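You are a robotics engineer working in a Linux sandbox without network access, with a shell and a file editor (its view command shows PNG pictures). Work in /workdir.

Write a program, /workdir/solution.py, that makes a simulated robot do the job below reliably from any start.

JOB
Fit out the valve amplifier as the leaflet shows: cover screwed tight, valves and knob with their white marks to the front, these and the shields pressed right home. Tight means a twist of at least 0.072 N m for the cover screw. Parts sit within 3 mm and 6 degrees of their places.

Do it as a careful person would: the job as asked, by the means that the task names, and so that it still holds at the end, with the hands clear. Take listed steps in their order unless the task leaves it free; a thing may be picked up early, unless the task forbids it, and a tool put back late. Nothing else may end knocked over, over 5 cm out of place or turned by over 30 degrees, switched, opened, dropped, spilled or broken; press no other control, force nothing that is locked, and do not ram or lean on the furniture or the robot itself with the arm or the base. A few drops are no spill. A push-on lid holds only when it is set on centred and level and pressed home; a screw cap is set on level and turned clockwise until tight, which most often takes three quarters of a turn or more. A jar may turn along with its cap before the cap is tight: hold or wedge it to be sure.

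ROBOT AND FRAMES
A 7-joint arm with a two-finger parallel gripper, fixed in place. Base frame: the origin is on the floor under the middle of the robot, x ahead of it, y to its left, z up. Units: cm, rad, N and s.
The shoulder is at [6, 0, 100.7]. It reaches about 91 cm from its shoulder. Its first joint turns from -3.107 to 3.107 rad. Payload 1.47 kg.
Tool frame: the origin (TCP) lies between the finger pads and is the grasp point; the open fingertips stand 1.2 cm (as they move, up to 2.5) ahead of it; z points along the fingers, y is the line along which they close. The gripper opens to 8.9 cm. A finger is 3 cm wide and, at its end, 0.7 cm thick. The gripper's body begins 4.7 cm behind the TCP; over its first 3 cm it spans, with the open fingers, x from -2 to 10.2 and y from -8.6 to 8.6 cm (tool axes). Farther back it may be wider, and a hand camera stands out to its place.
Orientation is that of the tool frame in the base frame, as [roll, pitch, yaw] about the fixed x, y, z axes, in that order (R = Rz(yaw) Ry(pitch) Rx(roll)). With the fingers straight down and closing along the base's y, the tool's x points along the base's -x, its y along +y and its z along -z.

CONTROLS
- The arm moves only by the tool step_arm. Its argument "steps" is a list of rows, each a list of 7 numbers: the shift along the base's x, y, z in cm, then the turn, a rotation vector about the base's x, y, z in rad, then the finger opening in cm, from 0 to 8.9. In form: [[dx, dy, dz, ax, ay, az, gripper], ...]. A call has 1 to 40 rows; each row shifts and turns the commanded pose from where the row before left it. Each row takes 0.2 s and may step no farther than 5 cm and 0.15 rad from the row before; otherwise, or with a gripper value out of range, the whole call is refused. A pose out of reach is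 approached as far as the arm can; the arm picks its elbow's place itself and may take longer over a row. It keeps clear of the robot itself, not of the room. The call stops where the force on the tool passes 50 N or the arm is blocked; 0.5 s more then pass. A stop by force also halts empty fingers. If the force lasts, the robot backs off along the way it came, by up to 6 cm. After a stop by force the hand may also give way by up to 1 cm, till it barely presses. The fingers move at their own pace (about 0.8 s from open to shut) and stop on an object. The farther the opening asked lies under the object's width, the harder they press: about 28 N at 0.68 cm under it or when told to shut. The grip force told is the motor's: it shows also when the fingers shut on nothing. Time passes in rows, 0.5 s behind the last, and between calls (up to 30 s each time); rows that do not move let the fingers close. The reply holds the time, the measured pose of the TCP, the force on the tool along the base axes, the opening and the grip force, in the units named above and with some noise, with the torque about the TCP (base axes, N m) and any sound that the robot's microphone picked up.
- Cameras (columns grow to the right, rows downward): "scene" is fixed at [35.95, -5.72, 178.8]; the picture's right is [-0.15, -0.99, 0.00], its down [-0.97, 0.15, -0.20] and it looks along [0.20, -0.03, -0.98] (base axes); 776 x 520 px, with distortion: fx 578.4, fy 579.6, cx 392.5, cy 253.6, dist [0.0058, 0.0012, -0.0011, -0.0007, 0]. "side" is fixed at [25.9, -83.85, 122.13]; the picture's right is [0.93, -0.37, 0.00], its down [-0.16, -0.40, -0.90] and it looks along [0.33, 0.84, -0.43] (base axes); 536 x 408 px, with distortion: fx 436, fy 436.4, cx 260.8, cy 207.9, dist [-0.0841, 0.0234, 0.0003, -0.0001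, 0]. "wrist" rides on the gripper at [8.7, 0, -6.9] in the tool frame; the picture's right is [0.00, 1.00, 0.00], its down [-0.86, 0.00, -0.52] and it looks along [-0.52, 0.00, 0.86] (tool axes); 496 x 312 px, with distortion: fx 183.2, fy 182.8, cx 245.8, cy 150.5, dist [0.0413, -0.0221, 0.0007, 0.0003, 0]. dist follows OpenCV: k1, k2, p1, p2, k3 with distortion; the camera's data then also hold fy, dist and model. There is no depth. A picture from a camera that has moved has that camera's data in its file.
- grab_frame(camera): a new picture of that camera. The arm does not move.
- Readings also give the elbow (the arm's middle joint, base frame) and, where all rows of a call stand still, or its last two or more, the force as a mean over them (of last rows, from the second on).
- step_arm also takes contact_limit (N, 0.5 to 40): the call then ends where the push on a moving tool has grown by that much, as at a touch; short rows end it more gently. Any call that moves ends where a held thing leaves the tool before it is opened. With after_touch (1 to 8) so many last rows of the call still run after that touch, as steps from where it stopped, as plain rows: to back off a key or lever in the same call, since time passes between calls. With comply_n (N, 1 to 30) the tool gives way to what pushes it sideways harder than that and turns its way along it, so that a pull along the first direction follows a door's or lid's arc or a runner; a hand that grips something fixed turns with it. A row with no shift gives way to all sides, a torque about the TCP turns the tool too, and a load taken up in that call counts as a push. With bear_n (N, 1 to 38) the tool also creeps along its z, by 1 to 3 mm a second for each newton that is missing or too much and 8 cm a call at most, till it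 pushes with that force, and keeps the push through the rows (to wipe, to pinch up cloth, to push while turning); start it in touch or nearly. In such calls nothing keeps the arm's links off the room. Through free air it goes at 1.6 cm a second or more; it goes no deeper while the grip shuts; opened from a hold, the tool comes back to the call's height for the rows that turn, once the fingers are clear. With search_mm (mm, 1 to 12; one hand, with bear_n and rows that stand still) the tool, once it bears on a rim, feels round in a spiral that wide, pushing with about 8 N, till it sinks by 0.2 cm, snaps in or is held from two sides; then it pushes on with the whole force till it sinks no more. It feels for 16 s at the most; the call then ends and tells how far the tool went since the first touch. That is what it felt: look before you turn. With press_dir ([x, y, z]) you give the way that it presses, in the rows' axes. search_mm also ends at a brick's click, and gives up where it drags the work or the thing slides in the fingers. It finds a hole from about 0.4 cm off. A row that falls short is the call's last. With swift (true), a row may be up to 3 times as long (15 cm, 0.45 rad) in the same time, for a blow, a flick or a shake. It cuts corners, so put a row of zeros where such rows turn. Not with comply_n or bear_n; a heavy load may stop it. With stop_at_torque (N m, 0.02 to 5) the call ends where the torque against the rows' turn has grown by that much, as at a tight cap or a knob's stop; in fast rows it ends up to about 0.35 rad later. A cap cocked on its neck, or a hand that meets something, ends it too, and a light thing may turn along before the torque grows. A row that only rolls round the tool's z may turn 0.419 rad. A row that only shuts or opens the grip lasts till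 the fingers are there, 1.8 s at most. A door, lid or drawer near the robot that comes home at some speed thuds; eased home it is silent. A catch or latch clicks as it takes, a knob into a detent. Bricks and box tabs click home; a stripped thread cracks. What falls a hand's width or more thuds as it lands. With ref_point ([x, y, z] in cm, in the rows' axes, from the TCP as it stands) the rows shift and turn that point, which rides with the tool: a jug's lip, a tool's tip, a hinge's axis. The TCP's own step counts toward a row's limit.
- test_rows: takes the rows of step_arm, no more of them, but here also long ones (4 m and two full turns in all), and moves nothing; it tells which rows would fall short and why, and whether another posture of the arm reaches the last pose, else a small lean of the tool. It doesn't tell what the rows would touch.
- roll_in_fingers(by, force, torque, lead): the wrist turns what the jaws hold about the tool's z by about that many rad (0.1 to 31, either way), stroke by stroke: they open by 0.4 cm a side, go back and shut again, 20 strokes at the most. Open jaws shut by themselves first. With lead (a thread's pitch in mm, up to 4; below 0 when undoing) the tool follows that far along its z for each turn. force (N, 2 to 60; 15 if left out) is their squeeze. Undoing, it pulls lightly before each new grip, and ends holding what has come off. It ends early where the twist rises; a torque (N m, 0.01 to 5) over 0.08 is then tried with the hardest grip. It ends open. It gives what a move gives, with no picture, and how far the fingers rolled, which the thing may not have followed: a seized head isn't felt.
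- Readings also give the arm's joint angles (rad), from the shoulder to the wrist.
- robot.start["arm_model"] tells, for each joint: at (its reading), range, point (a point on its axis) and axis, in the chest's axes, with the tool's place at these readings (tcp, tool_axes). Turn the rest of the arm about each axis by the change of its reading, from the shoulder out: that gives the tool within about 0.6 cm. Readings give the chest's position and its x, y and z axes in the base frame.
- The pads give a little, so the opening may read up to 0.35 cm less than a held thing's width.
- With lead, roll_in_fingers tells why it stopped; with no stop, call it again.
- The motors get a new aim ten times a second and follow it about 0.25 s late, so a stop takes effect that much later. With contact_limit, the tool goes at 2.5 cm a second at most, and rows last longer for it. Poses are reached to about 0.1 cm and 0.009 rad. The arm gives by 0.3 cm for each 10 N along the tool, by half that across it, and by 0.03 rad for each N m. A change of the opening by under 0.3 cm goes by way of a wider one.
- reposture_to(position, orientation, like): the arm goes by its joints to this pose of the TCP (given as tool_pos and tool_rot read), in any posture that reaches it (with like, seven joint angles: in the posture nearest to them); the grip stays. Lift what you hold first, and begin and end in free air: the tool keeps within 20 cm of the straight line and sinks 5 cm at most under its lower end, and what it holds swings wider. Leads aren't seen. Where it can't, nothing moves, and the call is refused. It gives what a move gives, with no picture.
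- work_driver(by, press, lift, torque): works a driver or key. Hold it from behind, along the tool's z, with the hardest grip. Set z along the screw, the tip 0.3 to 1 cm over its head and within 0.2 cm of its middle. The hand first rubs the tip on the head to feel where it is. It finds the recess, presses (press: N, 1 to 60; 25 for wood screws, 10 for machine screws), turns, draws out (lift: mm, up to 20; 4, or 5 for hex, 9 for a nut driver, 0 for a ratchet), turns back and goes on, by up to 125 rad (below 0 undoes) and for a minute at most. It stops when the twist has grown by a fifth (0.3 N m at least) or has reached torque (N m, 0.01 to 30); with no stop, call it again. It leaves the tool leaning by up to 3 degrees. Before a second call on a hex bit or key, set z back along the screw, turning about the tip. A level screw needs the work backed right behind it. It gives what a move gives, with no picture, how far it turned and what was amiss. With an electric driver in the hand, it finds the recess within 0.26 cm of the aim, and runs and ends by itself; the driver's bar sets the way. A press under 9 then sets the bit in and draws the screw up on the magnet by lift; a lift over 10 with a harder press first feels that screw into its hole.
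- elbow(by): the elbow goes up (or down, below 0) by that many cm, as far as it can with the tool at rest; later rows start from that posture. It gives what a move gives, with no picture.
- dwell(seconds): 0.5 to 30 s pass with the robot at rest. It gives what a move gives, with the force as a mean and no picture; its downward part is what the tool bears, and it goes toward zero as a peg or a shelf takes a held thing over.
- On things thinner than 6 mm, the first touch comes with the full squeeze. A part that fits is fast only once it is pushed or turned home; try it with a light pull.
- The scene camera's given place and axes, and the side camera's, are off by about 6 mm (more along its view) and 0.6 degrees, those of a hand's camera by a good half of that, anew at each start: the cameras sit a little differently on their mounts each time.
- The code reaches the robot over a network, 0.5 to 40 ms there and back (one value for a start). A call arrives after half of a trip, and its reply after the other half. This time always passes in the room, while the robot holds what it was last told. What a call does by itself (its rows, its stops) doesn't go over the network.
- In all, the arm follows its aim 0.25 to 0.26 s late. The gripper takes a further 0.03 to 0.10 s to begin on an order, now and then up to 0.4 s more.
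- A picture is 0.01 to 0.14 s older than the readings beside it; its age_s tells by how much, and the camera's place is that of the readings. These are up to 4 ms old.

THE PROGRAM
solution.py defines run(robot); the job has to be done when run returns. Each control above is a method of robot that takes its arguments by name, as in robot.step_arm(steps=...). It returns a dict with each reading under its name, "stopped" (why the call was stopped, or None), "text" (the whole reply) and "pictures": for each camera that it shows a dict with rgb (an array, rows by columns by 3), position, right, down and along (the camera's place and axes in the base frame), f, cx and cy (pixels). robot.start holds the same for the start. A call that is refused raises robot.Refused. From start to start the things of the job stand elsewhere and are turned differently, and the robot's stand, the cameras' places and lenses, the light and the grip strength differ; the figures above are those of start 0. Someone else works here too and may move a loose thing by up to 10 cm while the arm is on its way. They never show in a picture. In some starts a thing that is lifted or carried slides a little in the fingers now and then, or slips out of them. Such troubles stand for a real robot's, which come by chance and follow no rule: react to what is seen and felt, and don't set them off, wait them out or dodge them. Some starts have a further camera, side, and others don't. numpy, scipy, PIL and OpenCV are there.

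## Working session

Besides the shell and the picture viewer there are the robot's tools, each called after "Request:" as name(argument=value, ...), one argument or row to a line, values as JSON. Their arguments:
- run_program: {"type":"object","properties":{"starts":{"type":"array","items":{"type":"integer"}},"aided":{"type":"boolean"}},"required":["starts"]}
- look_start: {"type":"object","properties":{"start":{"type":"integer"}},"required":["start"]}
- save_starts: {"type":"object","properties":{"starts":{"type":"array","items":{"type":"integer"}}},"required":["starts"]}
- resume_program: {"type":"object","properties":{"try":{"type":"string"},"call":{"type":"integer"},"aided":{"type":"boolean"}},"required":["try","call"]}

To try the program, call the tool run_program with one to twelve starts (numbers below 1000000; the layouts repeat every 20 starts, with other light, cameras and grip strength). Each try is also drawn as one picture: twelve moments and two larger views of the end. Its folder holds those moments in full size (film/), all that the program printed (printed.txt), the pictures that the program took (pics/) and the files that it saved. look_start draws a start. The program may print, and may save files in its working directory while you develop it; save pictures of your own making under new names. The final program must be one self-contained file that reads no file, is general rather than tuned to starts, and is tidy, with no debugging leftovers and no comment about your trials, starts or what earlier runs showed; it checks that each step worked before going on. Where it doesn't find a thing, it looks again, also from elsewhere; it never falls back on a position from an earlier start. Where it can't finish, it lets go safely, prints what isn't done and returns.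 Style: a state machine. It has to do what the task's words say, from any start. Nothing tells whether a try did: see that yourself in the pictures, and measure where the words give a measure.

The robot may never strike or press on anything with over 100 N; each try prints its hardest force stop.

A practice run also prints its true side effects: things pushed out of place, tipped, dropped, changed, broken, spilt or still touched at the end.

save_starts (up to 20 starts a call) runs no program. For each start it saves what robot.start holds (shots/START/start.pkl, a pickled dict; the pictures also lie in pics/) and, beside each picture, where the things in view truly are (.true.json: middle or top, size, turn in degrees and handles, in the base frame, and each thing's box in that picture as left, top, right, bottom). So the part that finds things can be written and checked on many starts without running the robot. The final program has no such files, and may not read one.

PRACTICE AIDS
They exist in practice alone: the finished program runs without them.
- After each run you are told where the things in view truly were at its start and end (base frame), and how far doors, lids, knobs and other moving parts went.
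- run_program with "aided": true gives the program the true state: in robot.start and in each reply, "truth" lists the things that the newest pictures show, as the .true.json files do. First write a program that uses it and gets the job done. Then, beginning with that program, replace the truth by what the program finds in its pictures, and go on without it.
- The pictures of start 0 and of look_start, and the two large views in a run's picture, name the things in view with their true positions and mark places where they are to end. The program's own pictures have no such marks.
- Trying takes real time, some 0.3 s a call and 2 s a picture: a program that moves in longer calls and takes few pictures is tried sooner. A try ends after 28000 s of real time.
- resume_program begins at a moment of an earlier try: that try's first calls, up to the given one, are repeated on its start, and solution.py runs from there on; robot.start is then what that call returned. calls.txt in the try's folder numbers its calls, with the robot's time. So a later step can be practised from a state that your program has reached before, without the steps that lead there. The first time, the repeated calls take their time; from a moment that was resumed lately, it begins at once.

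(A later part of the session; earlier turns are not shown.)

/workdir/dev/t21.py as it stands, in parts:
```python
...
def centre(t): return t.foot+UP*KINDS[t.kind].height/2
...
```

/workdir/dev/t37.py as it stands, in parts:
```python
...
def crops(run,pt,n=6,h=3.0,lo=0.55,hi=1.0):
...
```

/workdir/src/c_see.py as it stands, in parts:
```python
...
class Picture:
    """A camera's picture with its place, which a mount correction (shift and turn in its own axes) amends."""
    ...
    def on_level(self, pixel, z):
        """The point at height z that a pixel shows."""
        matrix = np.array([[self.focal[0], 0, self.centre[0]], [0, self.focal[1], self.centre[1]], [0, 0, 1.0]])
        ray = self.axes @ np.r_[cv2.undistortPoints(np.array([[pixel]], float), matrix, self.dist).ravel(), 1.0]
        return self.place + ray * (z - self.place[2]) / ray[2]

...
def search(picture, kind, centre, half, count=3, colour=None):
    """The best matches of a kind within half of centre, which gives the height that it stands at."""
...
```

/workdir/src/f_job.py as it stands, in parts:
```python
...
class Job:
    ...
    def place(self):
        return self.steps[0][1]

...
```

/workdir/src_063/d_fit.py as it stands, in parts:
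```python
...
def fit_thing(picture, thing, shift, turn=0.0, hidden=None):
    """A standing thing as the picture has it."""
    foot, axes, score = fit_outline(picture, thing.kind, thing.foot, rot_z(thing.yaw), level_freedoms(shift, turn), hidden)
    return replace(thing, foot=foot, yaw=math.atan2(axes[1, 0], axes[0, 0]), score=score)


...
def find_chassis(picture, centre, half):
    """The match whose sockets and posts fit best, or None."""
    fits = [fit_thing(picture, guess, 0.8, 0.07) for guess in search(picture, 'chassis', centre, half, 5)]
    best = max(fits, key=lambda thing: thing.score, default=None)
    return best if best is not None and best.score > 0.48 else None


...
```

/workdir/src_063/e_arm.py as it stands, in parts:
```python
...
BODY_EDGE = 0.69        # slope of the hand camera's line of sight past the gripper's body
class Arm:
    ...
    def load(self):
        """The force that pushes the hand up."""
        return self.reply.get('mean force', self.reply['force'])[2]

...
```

Request:
run_program(
  starts=[1020,1021,1022,1023,1024,1025,1026,1027,1028,1029],
)

```text
start 1020: the program ran to its end; ended at 827 s after 522 calls; force stops 0; side effects: none; picture: runs/063_start1020/film.png
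truly, at the start (base frame, cm): amplifier chassis middle [53.8, -8.0, 78.5], turned -90.0 degrees; transformer cover middle [52.6, -36.4, 75.6], turned -88.0 degrees; volume knob middle [52.9, -27.6, 73.9], turned -50.0 degrees; rectifier valve middle [65.8, 16.9, 79.5], turned -141.0 degrees; driver valve middle [53.3, 23.3, 78.6], turned 159.0 degrees; driver valve middle [57.8, 16.4, 78.6], turned -126.0 degrees; power valve middle [61.3, 23.8, 80.4], turned 144.0 degrees; power valve middle [69.3, 24.4, 80.4], turned -161.0 degrees; valve shield middle [44.2, -31.1, 77.1], turned 180.0 degrees; valve shield middle [45.7, -41.5, 77.1], turned 179.0 degrees; valve rack middle [61.5, 20.2, 74.3], turned -86.0 degrees
truly, at the end (base frame, cm): amplifier chassis middle [53.8, -8.0, 78.5], turned -90.0 degrees; transformer cover middle [60.4, -8.0, 81.4], turned -90.0 degrees; volume knob middle [47.2, -8.0, 79.9], turned -89.0 degrees; rectifier valve middle [53.6, -8.0, 82.9], turned 180.0 degrees; driver valve middle [47.8, -14.8, 81.9], turned 180.0 degrees; driver valve middle [47.8, -1.2, 81.9], turned -180.0 degrees; power valve middle [53.4, -19.8, 83.8], turned -180.0 degrees; power valve middle [53.3, 3.8, 83.7], turned -180.0 degrees; valve shield middle [47.8, -14.8, 82.9], turned -155.0 degrees; valve shield middle [47.8, -1.2, 82.9], turned -134.0 degrees; cross screwdriver middle [45.0, 36.0, 74.5], turned -90.0 degrees; woofer screw middle [52.3, 33.1, 75.6], turned 180.0 degrees; woofer screw middle [52.3, 36.7, 75.6], turned -180.0 degrees; electric cross screwdriver middle [62.7, 38.5, 88.9], turned -90.0 degrees; woofer screw middle [52.3, 40.3, 75.6], turned 180.0 degrees; woofer screw block middle [52.3, 38.5, 74.2], turned -90.0 degrees
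truly, parts that move: way bar (green end pushed in: it drives in; red: o slides from -5 (shut) to 5 (open) mm: 5 at the start, 5 to 5 on the way, 5 at the end; electric cross screwdriver shaft turns from 0 (shut) to 360 (open) degrees: -0 at the start, -4447.7 to -0 on the way, -0 at the end
carry: the knob is not in the fingers
The amplifier is fitted out.

start 1021: the program ran to its end; ended at 789 s after 486 calls; force stops 0; side effects: none; picture: runs/063_start1021/film.png
truly, at the start (base frame, cm): amplifier chassis middle [43.8, 2.0, 78.5], turned -90.0 degrees; transformer cover middle [45.4, -25.3, 75.6], turned -81.0 degrees; cover screw middle [55.7, -26.3, 75.6], turned -175.0 degrees; cover screw middle [56.1, -29.9, 75.6], turned -175.0 degrees; volume knob middle [55.1, -17.1, 73.9], turned -27.0 degrees; rectifier valve middle [50.3, 23.1, 79.5], turned -147.0 degrees; driver valve middle [38.5, 30.7, 78.6], turned 153.0 degrees; driver valve middle [42.3, 23.4, 78.6], turned -132.0 degrees; power valve middle [46.5, 30.5, 80.4], turned 138.0 degrees; power valve middle [54.5, 30.2, 80.4], turned -167.0 degrees; valve shield middle [35.5, -17.4, 77.1], turned 31.0 degrees; valve shield middle [37.1, -24.9, 77.1], turned 152.0 degrees; electric cross screwdriver middle [64.0, -27.0, 88.9], turned -91.0 degrees; way bar (green end pushed in: it drives in; red: o middle [63.5, -27.0, 83.8], slid to 0.5 (shut -0.5, open 0.5); cover screw block middle [55.9, -28.1, 74.2], turned -85.0 degrees; electric cross screwdriver shaft middle [64.0, -27.0, 78.5], turned to -0.0 degrees (shut 0.0, open 360.0)
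truly, at the end (base frame, cm): amplifier chassis middle [43.8, 2.0, 78.5], turned -90.0 degrees; transformer cover middle [50.4, 2.0, 81.4], turned -90.0 degrees; cover screw middle [50.4, 5.9, 83.4], turned 175.0 degrees; cover screw middle [50.4, -1.9, 83.4], turned 151.0 degrees; volume knob middle [37.2, 2.0, 79.9], turned -92.0 degrees; rectifier valve middle [43.6, 2.0, 82.8], turned 180.0 degrees; driver valve middle [37.8, -4.8, 81.9], turned 180.0 degrees; driver valve middle [37.7, 8.8, 81.9], turned 180.0 degrees; power valve middle [43.4, -9.8, 83.7], turned 180.0 degrees; power valve middle [43.3, 13.8, 83.8], turned 180.0 degrees; valve shield middle [37.8, 8.8, 82.9], turned 117.0 degrees; valve shield middle [37.8, -4.8, 82.9], turned 179.0 degrees; electric cross screwdriver middle [64.2, -27.1, 88.9], turned -90.0 degrees; cover screw block middle [55.9, -28.2, 74.2], turned -85.0 degrees; way bar (green end pushed in: it drives in; red: o middle [63.6, -27.0, 83.9], slid to 0.5 (shut -0.5, open 0.5)
truly, parts that move: way bar (green end pushed in: it drives in; red: o slides from -5 (shut) to 5 (open) mm: 5 at the start, 5 to 5 on the way, 5 at the end; electric cross screwdriver shaft turns from 0 (shut) to 360 (open) degrees: -0 at the start, -6599.7 to -0 on the way, -0 at the end
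calibrate: the chassis is not where it was seen
calibrate: the chassis is not where it was seen
survey: the chassis is not in sight
The amplifier is fitted out.

start 1022: the program ran to its end; ended at 764 s after 488 calls; force stops 0; side effects: none; picture: runs/063_start1022/film.png
truly, at the start (base frame, cm): amplifier chassis middle [63.8, 7.0, 78.5], turned -90.0 degrees; transformer cover middle [65.7, -20.1, 75.6], turned -88.0 degrees; volume knob middle [82.0, -7.8, 73.9], turned -10.0 degrees; rectifier valve middle [67.1, 27.9, 79.5], turned -137.0 degrees; driver valve middle [54.2, 33.4, 78.6], turned 163.0 degrees; driver valve middle [59.1, 26.9, 78.6], turned -122.0 degrees; power valve middle [62.1, 34.5, 80.4], turned 148.0 degrees; power valve middle [70.0, 35.6, 80.4], turned -157.0 degrees; valve shield middle [56.0, -14.8, 77.1], turned 48.0 degrees; valve shield middle [54.3, -25.4, 77.1], turned -154.0 degrees
truly, at the end (base frame, cm): amplifier chassis middle [63.8, 7.0, 78.5], turned -90.0 degrees; transformer cover middle [70.3, 6.9, 81.4], turned 89.0 degrees; volume knob middle [57.2, 7.0, 79.9], turned -91.0 degrees; rectifier valve middle [63.6, 7.0, 82.8], turned 180.0 degrees; driver valve middle [57.8, 0.2, 81.9], turned 180.0 degrees; driver valve middle [57.8, 13.8, 81.9], turned 180.0 degrees; power valve middle [63.4, -4.8, 83.7], turned 180.0 degrees; power valve middle [63.5, 18.8, 83.8], turned 180.0 degrees; valve shield middle [57.8, 13.8, 82.9], turned 83.0 degrees; valve shield middle [57.8, 0.2, 82.9], turned -124.0 degrees
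truly, parts that move: way bar (green end pushed in: it drives in; red: o slides from -5 (shut) to 5 (open) mm: 5 at the start, 5 to 5 on the way, 5 at the end; electric cross screwdriver shaft turns from 0 (shut) to 360 (open) degrees: -0 at the start, -4546.4 to -0 on the way, -0 at the end
The amplifier is fitted out.

start 1023: the program ran to its end; ended at 693 s after 461 calls; force stops 0; side effects: none; picture: runs/063_start1023/film.png
truly, at the start (base frame, cm): amplifier chassis middle [53.8, -3.0, 78.5], turned -90.0 degrees; transformer cover middle [53.9, -26.8, 75.6], turned -83.0 degrees; cover screw middle [62.2, -30.3, 75.6], turned -143.0 degrees; cover screw middle [64.4, -33.2, 75.6], turned -143.0 degrees; volume knob middle [65.4, -23.4, 73.9], turned -55.0 degrees; rectifier valve middle [69.3, 20.9, 79.5], turned -128.0 degrees; driver valve middle [55.7, 24.4, 78.6], turned 172.0 degrees; driver valve middle [61.6, 18.6, 78.6], turned -113.0 degrees; power valve middle [63.4, 26.7, 80.4], turned 157.0 degrees; power valve middle [71.0, 29.0, 80.4], turned -148.0 degrees; valve shield middle [43.3, -25.2, 77.1], turned -178.0 degrees; valve shield middle [47.5, -37.1, 77.1], turned -165.0 degrees; electric cross screwdriver middle [62.7, 43.5, 88.9], turned -90.0 degrees; way bar (green end pushed in: it drives in; red: o middle [62.2, 43.5, 83.8], slid to 0.5 (shut -0.5, open 0.5); cross screwdriver middle [45.0, 41.0, 74.5], turned -90.0 degrees; woofer screw block middle [52.3, 43.5, 74.2], turned -90.0 degrees
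truly, at the end (base frame, cm): amplifier chassis middle [53.8, -3.0, 78.5], turned -90.0 degrees; transformer cover middle [60.4, -3.0, 81.4], turned -90.0 degrees; cover screw middle [60.4, 0.9, 83.4], turned -163.0 degrees; cover screw middle [60.4, -6.9, 83.4], turned -162.0 degrees; volume knob middle [47.2, -3.0, 79.9], turned -89.0 degrees; rectifier valve middle [53.6, -3.0, 82.8], turned 180.0 degrees; driver valve middle [47.8, 3.8, 81.9], turned 180.0 degrees; driver valve middle [47.8, -9.8, 81.9], turned 180.0 degrees; power valve middle [53.3, -14.8, 83.7], turned 180.0 degrees; power valve middle [53.3, 8.7, 83.7], turned 180.0 degrees; valve shield middle [47.8, 3.8, 82.9], turned -148.0 degrees; valve shield middle [47.8, -9.8, 82.9], turned -140.0 degrees; cross screwdriver middle [45.0, 41.0, 74.5], turned -90.0 degrees; woofer screw middle [52.3, 38.1, 75.6], turned 180.0 degrees; woofer screw middle [52.3, 41.7, 75.6], turned 180.0 degrees; electric cross screwdriver middle [62.7, 43.5, 88.9], turned -90.0 degrees
truly, parts that move: way bar (green end pushed in: it drives in; red: o slides from -5 (shut) to 5 (open) mm: 5 at the start, 5 to 5 on the way, 5 at the end; electric cross screwdriver shaft turns from 0 (shut) to 360 (open) degrees: -0 at the start, -4490.7 to -0 on the way, -0 at the end
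The amplifier is fitted out.

start 1024: the program ran to its end; ended at 715 s after 464 calls; force stops 0; side effects: none; picture: runs/063_start1024/film.png
truly, at the start (base frame, cm): amplifier chassis middle [58.8, -8.0, 78.5], turned -90.0 degrees; transformer cover middle [59.8, -32.1, 75.6], turned -100.0 degrees; cover screw middle [70.2, -38.6, 75.6], turned -171.0 degrees; cover screw middle [70.8, -42.2, 75.6], turned -171.0 degrees; volume knob middle [69.3, -26.8, 73.9], turned -95.0 degrees; rectifier valve middle [63.7, 14.4, 79.5], turned -145.0 degrees; driver valve middle [51.6, 21.5, 78.6], turned 155.0 degrees; driver valve middle [55.7, 14.4, 78.6], turned -130.0 degrees; power valve middle [59.6, 21.6, 80.4], turned 140.0 degrees; power valve middle [67.6, 21.7, 80.4], turned -165.0 degrees; valve shield middle [52.0, -30.1, 77.1], turned -5.0 degrees; valve shield middle [50.8, -42.1, 77.1], turned 171.0 degrees; electric cross screwdriver middle [79.5, -32.9, 88.9], turned -73.0 degrees
truly, at the end (base frame, cm): amplifier chassis middle [58.8, -8.0, 78.5], turned -90.0 degrees; transformer cover middle [65.4, -8.1, 81.4], turned -90.0 degrees; cover screw middle [65.4, -11.9, 83.4], turned 141.0 degrees; cover screw middle [65.4, -4.1, 83.4], turned 109.0 degrees; volume knob middle [52.2, -8.0, 79.9], turned -89.0 degrees; rectifier valve middle [58.6, -8.0, 82.9], turned 180.0 degrees; driver valve middle [52.7, -14.8, 81.9], turned 180.0 degrees; driver valve middle [52.8, -1.2, 81.9], turned 180.0 degrees; power valve middle [58.4, -19.8, 83.8], turned 180.0 degrees; power valve middle [58.3, 3.8, 83.8], turned 180.0 degrees; valve shield middle [52.8, -14.8, 82.9], turned 9.0 degrees; valve shield middle [52.8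, -1.2, 82.9], turned -149.0 degrees; cross screwdriver middle [50.0, 36.0, 74.5], turned -90.0 degrees; woofer screw middle [57.3, 33.1, 75.6], turned 180.0 degrees; valve rack middle [59.6, 18.0, 74.3], turned -90.0 degrees; woofer screw middle [57.3, 36.7, 75.6], turned 180.0 degrees
truly, parts that move: way bar (green end pushed in: it drives in; red: o slides from -5 (shut) to 5 (open) mm: 5 at the start, 5 to 5 on the way, 5 at the end; electric cross screwdriver shaft turns from 0 (shut) to 360 (open) degrees: -0 at the start, -4759.8 to -0 on the way, -0 at the end
The amplifier is fitted out.

start 1025: the program ran to its end; ended at 709 s after 468 calls; force stops 0; side effects: none; picture: runs/063_start1025/film.png
truly, at the start (base frame, cm): amplifier chassis middle [53.8, -3.0, 78.5], turned -90.0 degrees; transformer cover middle [53.1, -28.1, 75.6], turned -96.0 degrees; cover screw middle [64.7, -29.9, 75.6], turned 171.0 degrees; cover screw middle [64.1, -33.4, 75.6], turned 171.0 degrees; volume knob middle [73.3, -17.8, 73.9], turned 21.0 degrees; rectifier valve middle [63.1, 19.8, 79.5], turned -144.0 degrees; driver valve middle [51.0, 26.8, 78.6], turned 156.0 degrees; driver valve middle [55.1, 19.7, 78.6], turned -129.0 degrees; power valve middle [59.0, 26.9, 80.4], turned 141.0 degrees; power valve middle [67.0, 27.1, 80.4], turned -164.0 degrees; valve shield middle [44.0, -24.0, 77.1], turned 176.0 degrees; valve shield middle [45.4, -31.5, 77.1], turned -159.0 degrees; valve rack middle [59.0, 23.3, 74.3], turned -89.0 degrees; woofer screw middle [52.3, 38.1, 75.6], turned 180.0 degrees; cross screwdriver middle [45.0, 41.0, 74.5], turned -90.0 degrees; woofer screw middle [52.3, 41.7, 75.6], turned 180.0 degrees
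truly, at the end (base frame, cm): amplifier chassis middle [53.8, -3.0, 78.5], turned -90.0 degrees; transformer cover middle [60.3, -3.0, 81.4], turned -90.0 degrees; cover screw middle [60.4, -6.9, 83.4], turned 161.0 degrees; cover screw middle [60.4, 0.9, 83.4], turned 137.0 degrees; volume knob middle [47.2, -3.0, 79.9], turned -91.0 degrees; rectifier valve middle [53.6, -3.0, 82.8], turned 180.0 degrees; driver valve middle [47.7, -9.8, 81.9], turned 180.0 degrees; driver valve middle [47.8, 3.8, 81.9], turned 180.0 degrees; power valve middle [53.3, -14.8, 83.8], turned 180.0 degrees; power valve middle [53.4, 8.7, 83.7], turned 180.0 degrees; valve shield middle [47.8, 3.8, 82.9], turned -155.0 degrees; valve shield middle [47.8, -9.8, 82.9], turned -133.0 degrees; cross screwdriver middle [45.0, 41.0, 74.5], turned -90.0 degrees; woofer screw middle [52.3, 38.1, 75.6], turned 180.0 degrees; woofer screw middle [52.3, 41.7, 75.6], turned 180.0 degrees; valve rack middle [59.0, 23.3, 74.3], turned -89.0 degrees
truly, parts that move: way bar (green end pushed in: it drives in; red: o slides from -5 (shut) to 5 (open) mm: 5 at the start, 5 to 5 on the way, 5 at the end; electric cross screwdriver shaft turns from 0 (shut) to 360 (open) degrees: -0 at the start, -4461.1 to -0 on the way, -0 at the end
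The amplifier is fitted out.

start 1026: the program ran to its end; ended at 701 s after 455 calls; force stops 0; side effects: none; picture: runs/063_start1026/film.png
truly, at the start (base frame, cm): amplifier chassis middle [43.8, -13.0, 78.5], turned -90.0 degrees; transformer cover middle [45.8, -41.2, 75.6], turned -89.0 degrees; volume knob middle [48.2, -31.8, 73.9], turned -14.0 degrees; rectifier valve middle [55.8, 9.2, 79.5], turned -146.0 degrees; driver valve middle [44.0, 16.7, 78.6], turned 154.0 degrees; driver valve middle [47.8, 9.4, 78.6], turned -131.0 degrees; power valve middle [51.9, 16.5, 80.4], turned 139.0 degrees; power valve middle [59.9, 16.2, 80.4], turned -166.0 degrees; valve shield middle [37.6, -32.9, 77.1], turned -167.0 degrees; valve shield middle [35.2, -44.7, 77.1], turned 155.0 degrees; electric cross screwdriver middle [62.0, -31.7, 88.9], turned -77.0 degrees; way bar (green end pushed in: it drives in; red: o middle [61.5, -31.8, 83.8], slid to 0.5 (shut -0.5, open 0.5); electric cross screwdriver shaft middle [62.0, -31.6, 78.5], turned to -0.0 degrees (shut 0.0, open 360.0); blue screwdriver block middle [62.1, -31.6, 76.5], turned -77.0 degrees; cover screw block middle [58.7, -43.7, 74.2], turned -73.0 degrees; cross screwdriver middle [63.4, -6.2, 74.5], turned -113.0 degrees
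truly, at the end (base frame, cm): amplifier chassis middle [43.8, -13.0, 78.5], turned -90.0 degrees; transformer cover middle [50.4, -13.0, 81.4], turned -90.0 degrees; volume knob middle [37.2, -13.0, 79.9], turned -93.0 degrees; rectifier valve middle [43.6, -13.0, 82.8], turned 180.0 degrees; driver valve middle [37.8, -19.8, 81.9], turned 180.0 degrees; driver valve middle [37.7, -6.2, 81.9], turned 180.0 degrees; power valve middle [43.4, -24.8, 83.8], turned 180.0 degrees; power valve middle [43.4, -1.2, 83.8], turned 180.0 degrees; valve shield middle [37.8, -6.2, 82.9], turned -132.0 degrees; valve shield middle [37.8, -19.8, 82.9], turned -156.0 degrees
truly, parts that move: way bar (green end pushed in: it drives in; red: o slides from -5 (shut) to 5 (open) mm: 5 at the start, 5 to 5 on the way, 5 at the end; electric cross screwdriver shaft turns from 0 (shut) to 360 (open) degrees: -0 at the start, -4525.2 to -0 on the way, -0 at the end
The amplifier is fitted out.

start 1027: the program ran to its end; ended at 735 s after 473 calls; force stops 0; side effects: none; picture: runs/063_start1027/film.png
truly, at the start (base frame, cm): amplifier chassis middle [65.7, -2.4, 78.5], turned -80.0 degrees; transformer cover middle [65.5, -32.1, 75.6], turned -107.0 degrees; cover screw middle [73.7, -29.8, 75.6], turned -176.0 degrees; cover screw middle [73.9, -33.4, 75.6], turned -176.0 degrees; volume knob middle [66.2, -22.7, 73.9], turned -55.0 degrees; rectifier valve middle [69.4, 18.7, 79.5], turned -147.0 degrees; driver valve middle [57.6, 26.2, 78.6], turned 153.0 degrees; driver valve middle [61.4, 18.9, 78.6], turned -132.0 degrees; power valve middle [65.6, 26.0, 80.4], turned 138.0 degrees; power valve middle [73.6, 25.8, 80.4], turned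 -167.0 degrees; valve shield middle [56.5, -26.0, 77.1], turned 180.0 degrees; valve shield middle [55.9, -33.5, 77.1], turned 152.0 degrees; electric cross screwdriver middle [81.5, -27.9, 88.9], turned -98.0 degrees; cover screw block middle [73.8, -31.6, 74.2], turned -86.0 degrees; way bar (green end pushed in: it drives in; red: o middle [81.0, -27.9, 83.8], slid to 0.5 (shut -0.5, open 0.5)
truly, at the end (base frame, cm): amplifier chassis middle [65.7, -2.4, 78.5], turned -80.0 degrees; transformer cover middle [72.2, -1.1, 81.4], turned -79.0 degrees; cover screw middle [72.9, -5.0, 83.4], turned -144.0 degrees; cover screw middle [71.5, 2.6, 83.4], turned 127.0 degrees; volume knob middle [59.2, -3.6, 79.9], turned -79.0 degrees; rectifier valve middle [65.5, -2.4, 82.9], turned -170.0 degrees; driver valve middle [58.5, 3.2, 81.9], turned -170.0 degrees; driver valve middle [61.0, -10.2, 81.9], turned -170.0 degrees; power valve middle [67.5, -14.0, 83.7], turned -170.0 degrees; power valve middle [63.1, 9.1, 83.7], turned -170.0 degrees; valve shield middle [58.6, 3.2, 82.9], turned -151.0 degrees; valve shield middle [61.0, -10.2, 82.9], turned -168.0 degrees
truly, parts that move: way bar (green end pushed in: it drives in; red: o slides from -5 (shut) to 5 (open) mm: 5 at the start, 5 to 5 on the way, 5 at the end; electric cross screwdriver shaft turns from 0 (shut) to 360 (open) degrees: -0 at the start, -4503.1 to -0 on the way, -0 at the end
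The amplifier is fitted out.

start 1028: the program ran to its end; ended at 697 s after 452 calls; force stops 0; side effects: none; picture: runs/063_start1028/film.png
truly, at the start (base frame, cm): amplifier chassis middle [63.8, -3.0, 78.5], turned -90.0 degrees; transformer cover middle [64.4, -29.2, 75.6], turned -95.0 degrees; volume knob middle [73.9, -22.5, 73.9], turned -22.0 degrees; rectifier valve middle [68.1, 18.7, 79.5], turned -147.0 degrees; driver valve middle [56.3, 26.2, 78.6], turned 153.0 degrees; driver valve middle [60.1, 18.9, 78.6], turned -132.0 degrees; power valve middle [64.3, 26.0, 80.4], turned 138.0 degrees; power valve middle [72.3, 25.7, 80.4], turned -167.0 degrees; valve shield middle [56.3, -23.1, 77.1], turned 174.0 degrees; valve shield middle [55.5, -33.8, 77.1], turned 164.0 degrees; electric cross screwdriver middle [81.6, -23.5, 88.9], turned -99.0 degrees; cover screw block middle [71.3, -36.1, 74.2], turned -95.0 degrees; way bar (green end pushed in: it drives in; red: o middle [81.1, -23.5, 83.8], slid to 0.5 (shut -0.5, open 0.5)
truly, at the end (base frame, cm): amplifier chassis middle [63.8, -3.0, 78.5], turned -90.0 degrees; transformer cover middle [70.4, -3.0, 81.4], turned -90.0 degrees; cover screw middle [70.4, -6.9, 83.4], turned 150.0 degrees; cover screw middle [70.4, 0.9, 83.4], turned 130.0 degrees; volume knob middle [57.2, -3.0, 79.9], turned -90.0 degrees; rectifier valve middle [63.6, -3.0, 82.9], turned 180.0 degrees; driver valve middle [57.8, -9.8, 81.8], turned 180.0 degrees; driver valve middle [57.8, 3.8, 81.9], turned 180.0 degrees; power valve middle [63.4, -14.8, 83.7], turned 180.0 degrees; power valve middle [63.4, 8.7, 83.8], turned 180.0 degrees; valve shield middle [57.8, 3.8,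 82.9], turned -146.0 degrees; valve shield middle [57.8, -9.8, 82.9], turned 179.0 degrees
truly, parts that move: way bar (green end pushed in: it drives in; red: o slides from -5 (shut) to 5 (open) mm: 5 at the start, 5 to 5 on the way, 5 at the end; electric cross screwdriver shaft turns from 0 (shut) to 360 (open) degrees: -0 at the start, -4498.9 to -0 on the way, -0 at the end
The amplifier is fitted out.

start 1029: the program ran to its end; ended at 717 s after 463 calls; force stops 0; side effects: none; picture: runs/063_start1029/film.png
truly, at the start (base frame, cm): amplifier chassis middle [60.1, -6.9, 78.5], turned -87.0 degrees; transformer cover middle [59.4, -35.6, 75.6], turned -85.0 degrees; cover screw middle [68.7, -36.5, 75.6], turned -158.0 degrees; cover screw middle [70.0, -39.8, 75.6], turned -158.0 degrees; volume knob middle [69.4, -29.6, 73.9], turned -43.0 degrees; rectifier valve middle [69.8, 13.4, 79.5], turned -142.0 degrees; driver valve middle [57.4, 19.9, 78.6], turned 158.0 degrees; driver valve middle [61.8, 12.9, 78.6], turned -127.0 degrees; power valve middle [65.3, 20.3, 80.4], turned 143.0 degrees; power valve middle [73.3, 20.8, 80.4], turned -162.0 degrees; valve shield middle [50.9, -28.0, 77.1], turned 163.0 degrees; valve shield middle [51.2, -39.1, 77.1], turned 122.0 degrees; woofer screw middle [57.3, 33.1, 75.6], turned 180.0 degrees; cross screwdriver middle [50.0, 36.0, 74.5], turned -90.0 degrees; valve rack middle [65.6, 16.8, 74.3], turned -87.0 degrees; woofer screw middle [57.3, 36.7, 75.6], turned 180.0 degrees
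truly, at the end (base frame, cm): amplifier chassis middle [60.1, -6.9, 78.5], turned -87.0 degrees; transformer cover middle [66.7, -6.6, 81.4], turned -87.0 degrees; cover screw middle [66.9, -10.5, 83.4], turned -177.0 degrees; cover screw middle [66.5, -2.7, 83.4], turned -2.0 degrees; volume knob middle [53.5, -7.3, 79.9], turned -86.0 degrees; rectifier valve middle [59.9, -6.9, 82.8], turned -177.0 degrees; driver valve middle [54.4, -14.0, 81.9], turned -177.0 degrees; driver valve middle [53.7, -0.4, 81.9], turned -177.0 degrees; power valve middle [60.3, -18.7, 83.8], turned -177.0 degrees; power valve middle [59.0, 4.8, 83.7], turned -177.0 degrees; valve shield middle [53.8, -0.4, 82.9], turned -166.0 degrees; valve shield middle [54.5, -14.0, 82.9], turned 147.0 degrees; cross screwdriver middle [50.0, 36.0, 74.5], turned -90.0 degrees; woofer screw middle [57.3, 33.1, 75.6], turned 180.0 degrees; woofer screw middle [57.3, 36.7, 75.6], turned 180.0 degrees
truly, parts that move: way bar (green end pushed in: it drives in; red: o slides from -5 (shut) to 5 (open) mm: 5 at the start, 5 to 5 on the way, 5 at the end; electric cross screwdriver shaft turns from 0 (shut) to 360 (open) degrees: -0 at the start, -5968.4 to -0 on the way, -0 at the end
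The amplifier is fitted out.
```

```bash
cd /workdir; cat dev/t37.py; ls runs/063_start1021 runs/063_start1021/pics | head -30
```

```text
# t37.py RUN x y z [first frac]: crops of a point from the wrist pictures of an un-aided run
import sys,glob,json,cv2,numpy as np
def crops(run,pt,n=6,h=3.0,lo=0.55,hi=1.0):
    out=[]; fs=sorted(glob.glob(f'runs/{run}/pics/*wrist.json'))
    for f in fs[int(lo*len(fs)):int(hi*len(fs))]:
        d=json.load(open(f)); A=np.array([d['right'],d['down'],d['along']]); l=A@(np.array(pt)-d['position'])
        if l[2]<3: continue
        x,y=l[:2]/l[2]; r2=x*x+y*y; g=1+r2*(d['dist'][0]+d['dist'][1]*r2); u,v=x*g*d['f']+d['cx'],y*g*d['fy']+d['cy']
        if r2<1.2 and 20<u<476 and 20<v<230: out.append((np.linalg.norm(l),f,u,v,h*d['f']/l[2]))
    ims=[]
    for dist,f,u,v,s in sorted(out)[:n]:
        im=cv2.getRectSubPix(cv2.imread(f[:-5]+'.png'),(int(2*s),int(2*s)),(u,v)); im=cv2.resize(im,(200,200),interpolation=cv2.INTER_CUBIC)
        cv2.putText(im,run[-4:]+' '+f.split('/')[-1][:3],(2,12),0,0.4,(0,255,255)); ims.append(im)
    return np.hstack(ims+[np.zeros((200,200,3),np.uint8)]*(n-len(ims)))
if __name__=='__main__':
    rows=[crops('057_start1012',(65.4,-8,84),h=6.5),crops('057_start1017',(70.4,-3,84),h=6.5),crops('057_start1019',(55.4,2,84),h=6.5),crops('057_start1010',(70.4,-8,84),h=6.5)]
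    cv2.imwrite('v/a.png',np.vstack(rows))
runs/063_start1021:
calls.txt
film
film.png
pics
printed.txt
solution.py

runs/063_start1021/pics:
000_scene.json
000_scene.png
000_side.json
000_side.png
000_wrist.json
000_wrist.png
002_scene.json
002_scene.png
005_wrist.json
005_wrist.png
008_wrist.json
008_wrist.png
011_wrist.json
011_wrist.png
016_scene.json
016_scene.png
019_wrist.json
019_wrist.png
022_wrist.json
022_wrist.png
025_wrist.json
```

```bash
cd /workdir; python3 - <<'E'
import sys; sys.path.insert(0,'dev')
from t37 import *
rows=[crops('063_start1020',(60.4,-8,84),h=6.5),crops('063_start1022',(70.4,7,84),h=6.5),crops('063_start1026',(50.4,-13,84),h=6.5)]
cv2.imwrite('v/a.png',np.vstack(rows))
p='runs/063_start1021/pics/'
ims=[cv2.resize(cv2.imread(p+f),(620,416)) for f in ('002_scene.png','008_wrist.png','016_scene.png','022_wrist.png')]
import os
print(sorted(f for f in os.listdir(p) if f.endswith('png'))[:20])
cv2.imwrite('v/b.png',np.vstack([np.hstack(ims[:2]),np.hstack(ims[2:])]))
E
head -45 runs/063_start1021/calls.txt | cut -c1-150
```

```text
['000_scene.png', '000_side.png', '000_wrist.png', '002_scene.png', '005_wrist.png', '008_wrist.png', '011_wrist.png', '016_scene.png', '019_wrist.png', '022_wrist.png', '025_wrist.png', '030_scene.png', '036_scene.png', '039_wrist.png', '041_wrist.png', '044_wrist.png', '049_wrist.png', '052_wrist.png', '058_wrist.png', '062_wrist.png']
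1 2.0 s step_arm
2 2.0 s grab_frame
3 12.8 s step_arm
4 12.8 s grab_frame
5 17.8 s step_arm
6 17.9 s grab_frame
7 23.1 s step_arm
8 23.1 s grab_frame
9 26.8 s step_arm
10 27.8 s step_arm
11 30.9 s step_arm
12 30.9 s grab_frame
13 41.7 s step_arm
14 41.7 s grab_frame
15 46.7 s step_arm
16 46.7 s grab_frame
17 51.9 s step_arm
18 51.9 s grab_frame
19 55.5 s step_arm
20 56.4 s step_arm
21 58.2 s step_arm
22 58.2 s grab_frame
23 60.6 s step_arm
24 61.4 s step_arm
25 63.9 s step_arm
26 65.0 s reposture_to
27 65.1 s grab_frame
28 75.4 s step_arm
29 75.5 s grab_frame
30 79.9 s step_arm
31 79.9 s grab_frame
32 84.9 s step_arm
33 84.9 s grab_frame
34 96.5 s reposture_to
35 97.5 s reposture_to
36 100.5 s step_arm
37 100.5 s grab_frame
38 105.0 s step_arm
39 105.0 s grab_frame
40 105.9 s step_arm
41 109.2 s step_arm
42 109.9 s step_arm
43 111.1 s step_arm
44 111.1 s grab_frame
45 113.3 s step_arm
```

View /workdir/v/a.png

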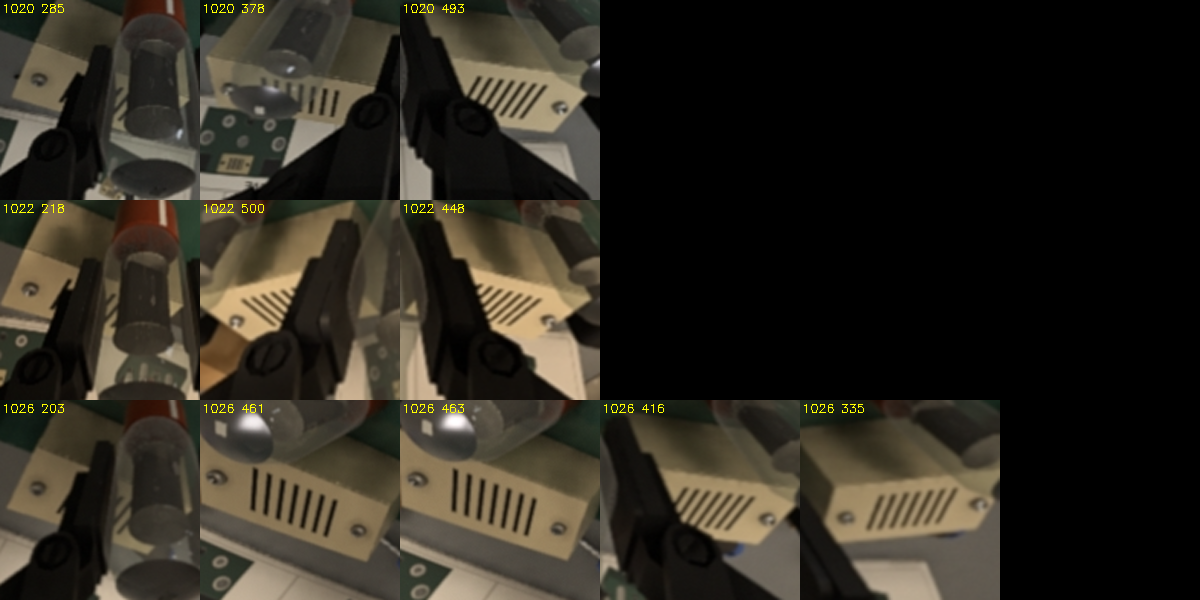

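View /workdir/v/b.png

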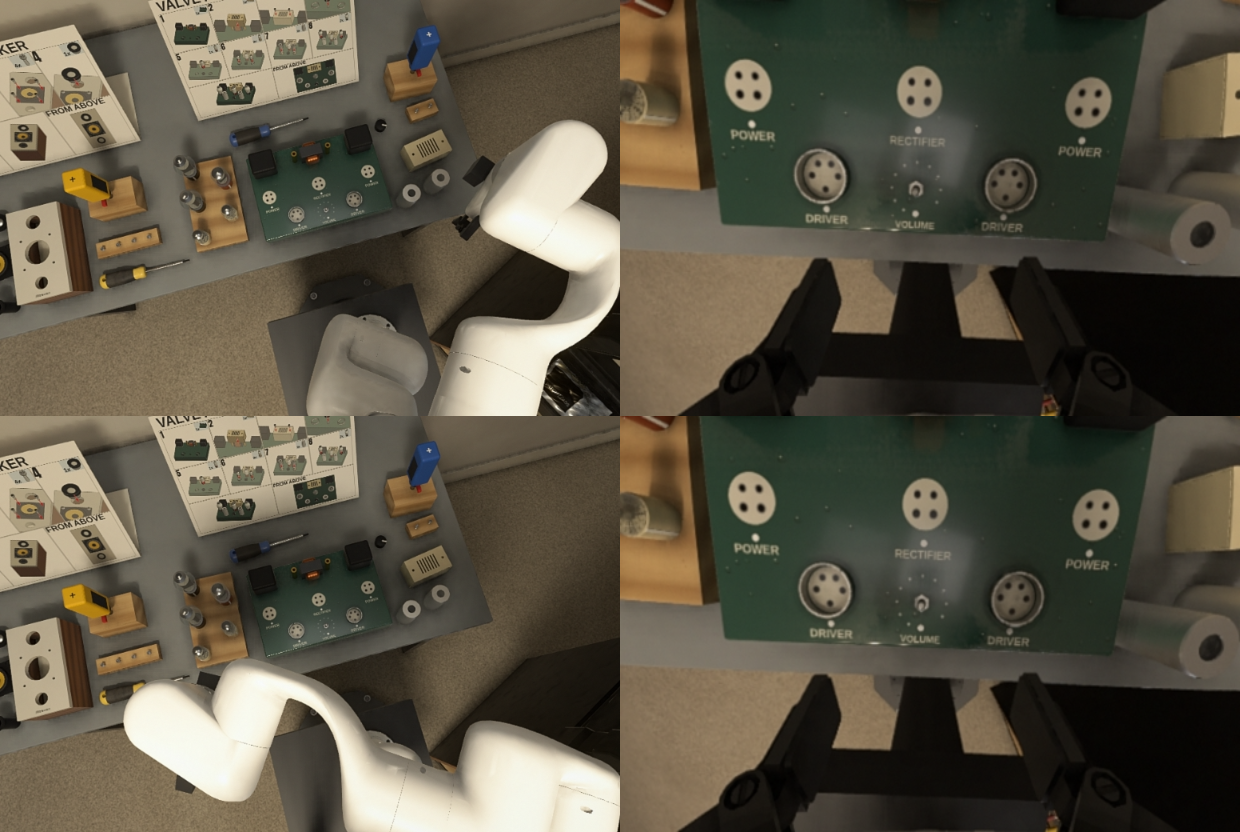

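```bash
cd /workdir; cat dev/off.py; cat > dev/t48.py <<'E'
import sys,json,glob,cv2,numpy as np
sys.path.insert(0,'/workdir')
exec(''.join(open(f).read() for f in sorted(glob.glob('/workdir/src/[a-z]_*.py'))))
def pic(run,n,cam='wrist'):
    d=json.load(open(f'runs/{run}/pics/{n:03d}_{cam}.json')); d['rgb']=cv2.imread(f'runs/{run}/pics/{n:03d}_{cam}.png')[...,::-1].copy()
    p=Picture(d,d['position'])
    if cam=='wrist': p.free[round(p.centre[1]+BODY_EDGE*p.focal[1]):]=0
    return p
if __name__=='__main__':
    run='063_start1021'
    for n in (2,16,30,36):
        p=pic(run,n,'scene'); c=find_chassis(p,p.on_level(p.centre,73.0),55.0); print(n,c and (c.foot.round(2),round(c.yaw,3),round(c.score,2)))
    p=pic(run,2,'scene'); c=find_chassis(p,p.on_level(p.centre,73.0),55.0)
    for n in (5,8,11,19,22,25,39,41,44):
        p=pic(run,n); print(n,p.place.round(1))
        for g in search(p,'chassis',c.foot,14.0,5):
            f=fit_thing(p,g,0.8,0.07); print('   ',g.foot.round(1),round(g.yaw,2),round(g.score,2),'->',f.foot.round(1),round(f.yaw,2),round(f.score,2))
        f=fit_thing(p,c,1.6,0.07); print('  direct',f.foot.round(1),round(f.yaw,2),round(f.score,2))
E
python3 dev/t48.py
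```

```text
# offline helpers: all sources in this namespace, logs as pictures
import pickle, sys, glob, os
os.environ['OMP_NUM_THREADS']='1'
_src=''.join(open(p).read() for p in sorted(glob.glob('/workdir/src/[a-z]_*.py'))); open('/tmp/sol_cat.py','w').write(_src)
exec(compile(_src,'/tmp/sol_cat.py','exec'))
np.set_printoptions(precision=2, suppress=True, linewidth=200)
NAMES = {'amplifier chassis': 'chassis', 'transformer cover': 'cover', 'cover screw': 'screw', 'volume knob': 'knob', 'rectifier valve': 'rectifier', 'driver valve': 'driver', 'power valve': 'power', 'valve shield': 'shield', 'valve rack': 'rack', 'cover screw block': 'block', 'blue screwdriver block': 'stand', 'electric cross screwdriver': 'tool'}
def log(run): return pickle.load(open(f'/workdir/runs/{run}/log.pkl','rb'))
class FakeArm(Arm):
    def __init__(s,e): s.note(e['reply']); s.opening=s.gap
class FakeRobot:
    def __init__(s,e): s.e=e
    def grab_frame(s,camera): return {'pictures':{camera:s.e['pic']}}
def restore(e,first=None):
    w=World(); w.chassis=e['chassis'] and Thing(**e['chassis']); w.loose=[Thing(**t) for t in e['loose'] if t['kind'] in KINDS]; w.visited=e.get('visited',[]); w.emptied=set(e['emptied']); w.fitted=[p for p in PLACES if p.name in e['fitted']]
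    arm=FakeArm(e); eyes=Eyes(FakeRobot(e),arm,w); eyes.mount=e['mount']; 
    if e['cam']=='scene' and isinstance(e['corr'],tuple): eyes.first=Picture(first or e['pic'],e['pic']['position']); eyes.first.place,eyes.first.axes=e['corr']
    return w,arm,eyes,(eyes.hand() if e['cam']=='wrist' else eyes.fixed())
def trues(e,kind):
    out=[]
    for x in e['truth']:
        if NAMES.get(x['name'])==kind:
            h={'chassis':11.0,'tool':30.6}.get(kind,KINDS[kind].height)
            out.append(Thing(kind,np.array([*x['centre'][:2],x['centre'][2]-h/2]),wrap(math.radians(x['yaw']+{'chassis':90,'knob':-90}.get(kind,0))),x['tilt']))
    return out
def true_near(e,kind,at): return min(trues(e,kind),key=lambda t:math.dist(t.foot,at),default=None)
def crop(P,point,h,size=240,img=None):
    im=cv2.getRectSubPix(P.rgb if img is None else img,(2*h,2*h),tuple(map(float,P.project(point))))
    return cv2.resize(im,(size,size),interpolation=cv2.INTER_CUBIC)
def save(name,img): cv2.imwrite(f'/workdir/v/{name}.png',np.ascontiguousarray(img[...,::-1]))
def world_of(e):
    w=World(); w.chassis=Thing(**e['chassis']); w.loose=[Thing(**t) for t in e['loose']]; w.visited=list(e['visited']); w.emptied=set(e['emptied']); w.fitted=[p for p in PLACES if p.name in e['fitted']]
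    return w
2 (array([43.2 ,  1.78, 73.  ]), 0.008, 0.76)
16 (array([43.2 ,  1.77, 73.  ]), 0.007, 0.76)
30 None
36 (array([43.21,  1.78, 73.  ]), 0.008, 0.76)
5 [40.6 -9.  99.9]
    [44.3  2.4 73. ] 0.0 0.67 -> [44.   2.6 73. ] 0.01 0.79
    [40.1 -1.9 73. ] -1.66 0.46 -> [40.2 -2.3 73. ] -1.65 0.3
    [29.6 13.7 73. ] 2.97 0.44 -> [29.6 13.2 73. ] 2.97 0.27
    [36.8 10.5 73. ] 1.22 0.4 -> [36.7 10.1 73. ] 1.25 0.31
    [41.7 -9.4 73. ] 2.01 0.39 -> [42.  -9.4 73. ] 1.98 0.36
  direct [44.   2.6 73. ] 0.01 0.79
8 [39.2  1.4 96. ]
    [ 32.1 -10.1  73. ] -3.05 0.45 -> [ 32. -10.  73.] -3.08 0.29
    [31.5 -0.3 73. ] -3.05 0.42 -> [31.5  0.2 73. ] -3.03 0.32
    [40.   1.7 73. ] -2.01 0.41 -> [39.8  1.9 73. ] -2.04 0.29
    [42.8  2.3 73. ] 0.0 0.39 -> [43.3  2.3 73. ] 0.01 0.82
    [36.3  7.7 73. ] -1.57 0.33 -> [36.1  8.2 73. ] -1.52 0.29
  direct [43.3  2.3 73. ] 0.01 0.82
11 [40.9  5.7 99.8]
    [44.   1.6 73. ] 0.0 0.62 -> [43.7  1.6 73. ] 0.01 0.83
    [42.4  3.4 73. ] -2.09 0.42 -> [42.6  2.6 73. ] -2.09 0.31
    [37.6 -4.8 73. ] -1.4 0.36 -> [37.8 -5.1 73. ] -1.47 0.42
    [56.3  3.8 73. ] -2.97 0.35 -> [56.8  3.6 73. ] -2.98 0.28
    [42.5  2.9 73. ] 2.01 0.33 -> [41.7  2.9 73. ] 1.97 0.39
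  direct [43.7  1.6 73. ] 0.01 0.83
19 [39.8 12.7 99.9]
    [44.   1.8 73. ] 0.0 0.65 -> [43.7  1.5 73. ] 0.0 0.8
    [42.2  1.7 73. ] -2.01 0.48 -> [41.8  1.4 73. ] -2.03 0.35
    [32.4 -1.4 73. ] -3.14 0.39 -> [31.7 -0.8 73. ] -3.08 0.33
    [42.6  1.3 73. ] 2.09 0.39 -> [42.2  1.6 73. ] 2.1 0.35
    [36.4  8.5 73. ] 2.88 0.38 -> [36.7  8.5 73. ] 2.91 0.36
  direct [43.7  1.5 73. ] 0.0 0.8
22 [38.9  1.9 95.8]
    [32.  -9.6 73. ] -3.05 0.43 -> [31.5 -9.  73. ] -3.04 0.3
    [31.4  0.2 73. ] -3.05 0.43 -> [31.2  0.6 73. ] -3.04 0.32
    [40.  2. 73.] -2.01 0.39 -> [39.8  1.8 73. ] -2.05 0.3
    [42.8  2.3 73. ] 0.0 0.36 -> [43.2  2.3 73. ] 0.01 0.82
    [36.2  8.7 73. ] -2.27 0.34 -> [36.6  8.8 73. ] -2.27 0.31
  direct [43.2  2.3 73. ] 0.01 0.82
25 [ 41.5   1.7 100.1]
    [44.3  2.9 73. ] 0.0 0.44 -> [44.   2.5 73. ] 0.01 0.81
    [42.   0.4 73. ] 2.01 0.41 -> [42.3  0.7 73. ] 2.03 0.28
    [34.6 12.2 73. ] 3.05 0.4 -> [34.3 11.8 73. ] 3.03 0.3
    [36.6 12.9 73. ] 1.05 0.37 -> [36.5 12.5 73. ] 1.08 0.23
    [36.5 13.  73. ] -1.05 0.36 -> [36.5 12.7 73. ] -1.1 0.28
  direct [44.   2.6 73. ] 0.01 0.81
39 [ 40.7 -11.3 103.9]
    [44.4  2.1 73. ] 0.0 0.69 -> [44.   2.6 73. ] 0.01 0.75
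    [39.8 -3.1 73. ] -1.66 0.48 -> [40.1 -3.3 73. ] -1.65 0.31
    [ 41.2 -11.1  73. ] 1.92 0.41 -> [ 40.8 -10.4  73. ] 1.98 0.29
    [38.3  9.7 73. ] -0.79 0.39 -> [38.1  9.3 73. ] -0.77 0.35
    [36.   1.9 73. ] -1.13 0.34 -> [35.7  1.7 73. ] -1.12 0.31
  direct [44.   2.6 73. ] 0.01 0.75
41 [38.3  1.7 99.9]
    [40.3  1.9 73. ] -2.01 0.48 -> [40.2  1.6 73. ] -1.99 0.29
    [42.6  2.3 73. ] 0.0 0.45 -> [43.3  2.3 73. ] 0.01 0.79
    [29.6 -5.6 73. ] -2.88 0.41 -> [30.  -6.2 73. ] -2.89 0.38
    [ 32.4 -10.9  73. ] 3.05 0.37 -> [ 32.  -10.9  73. ] 3.04 0.3
    [30.9  1.3 73. ] -2.97 0.37 -> [30.4  1.2 73. ] -2.96 0.31
  direct [43.3  2.3 73. ] 0.01 0.79
44 [40.9  5.8 99.8]
    [44.   1.6 73. ] 0.0 0.62 -> [43.7  1.6 73. ] 0.01 0.83
    [42.2  3.5 73. ] -2.09 0.43 -> [42.5  2.7 73. ] -2.1 0.31
    [37.5 -4.7 73. ] -1.4 0.35 -> [37.8 -5.1 73. ] -1.47 0.43
    [56.3  3.8 73. ] -2.97 0.35 -> [56.8  3.7 73. ] -2.98 0.28
    [34.9 10.4 73. ] 2.62 0.33 -> [34.6 10.2 73. ] 2.56 0.35
  direct [43.7  1.6 73. ] 0.01 0.83
```

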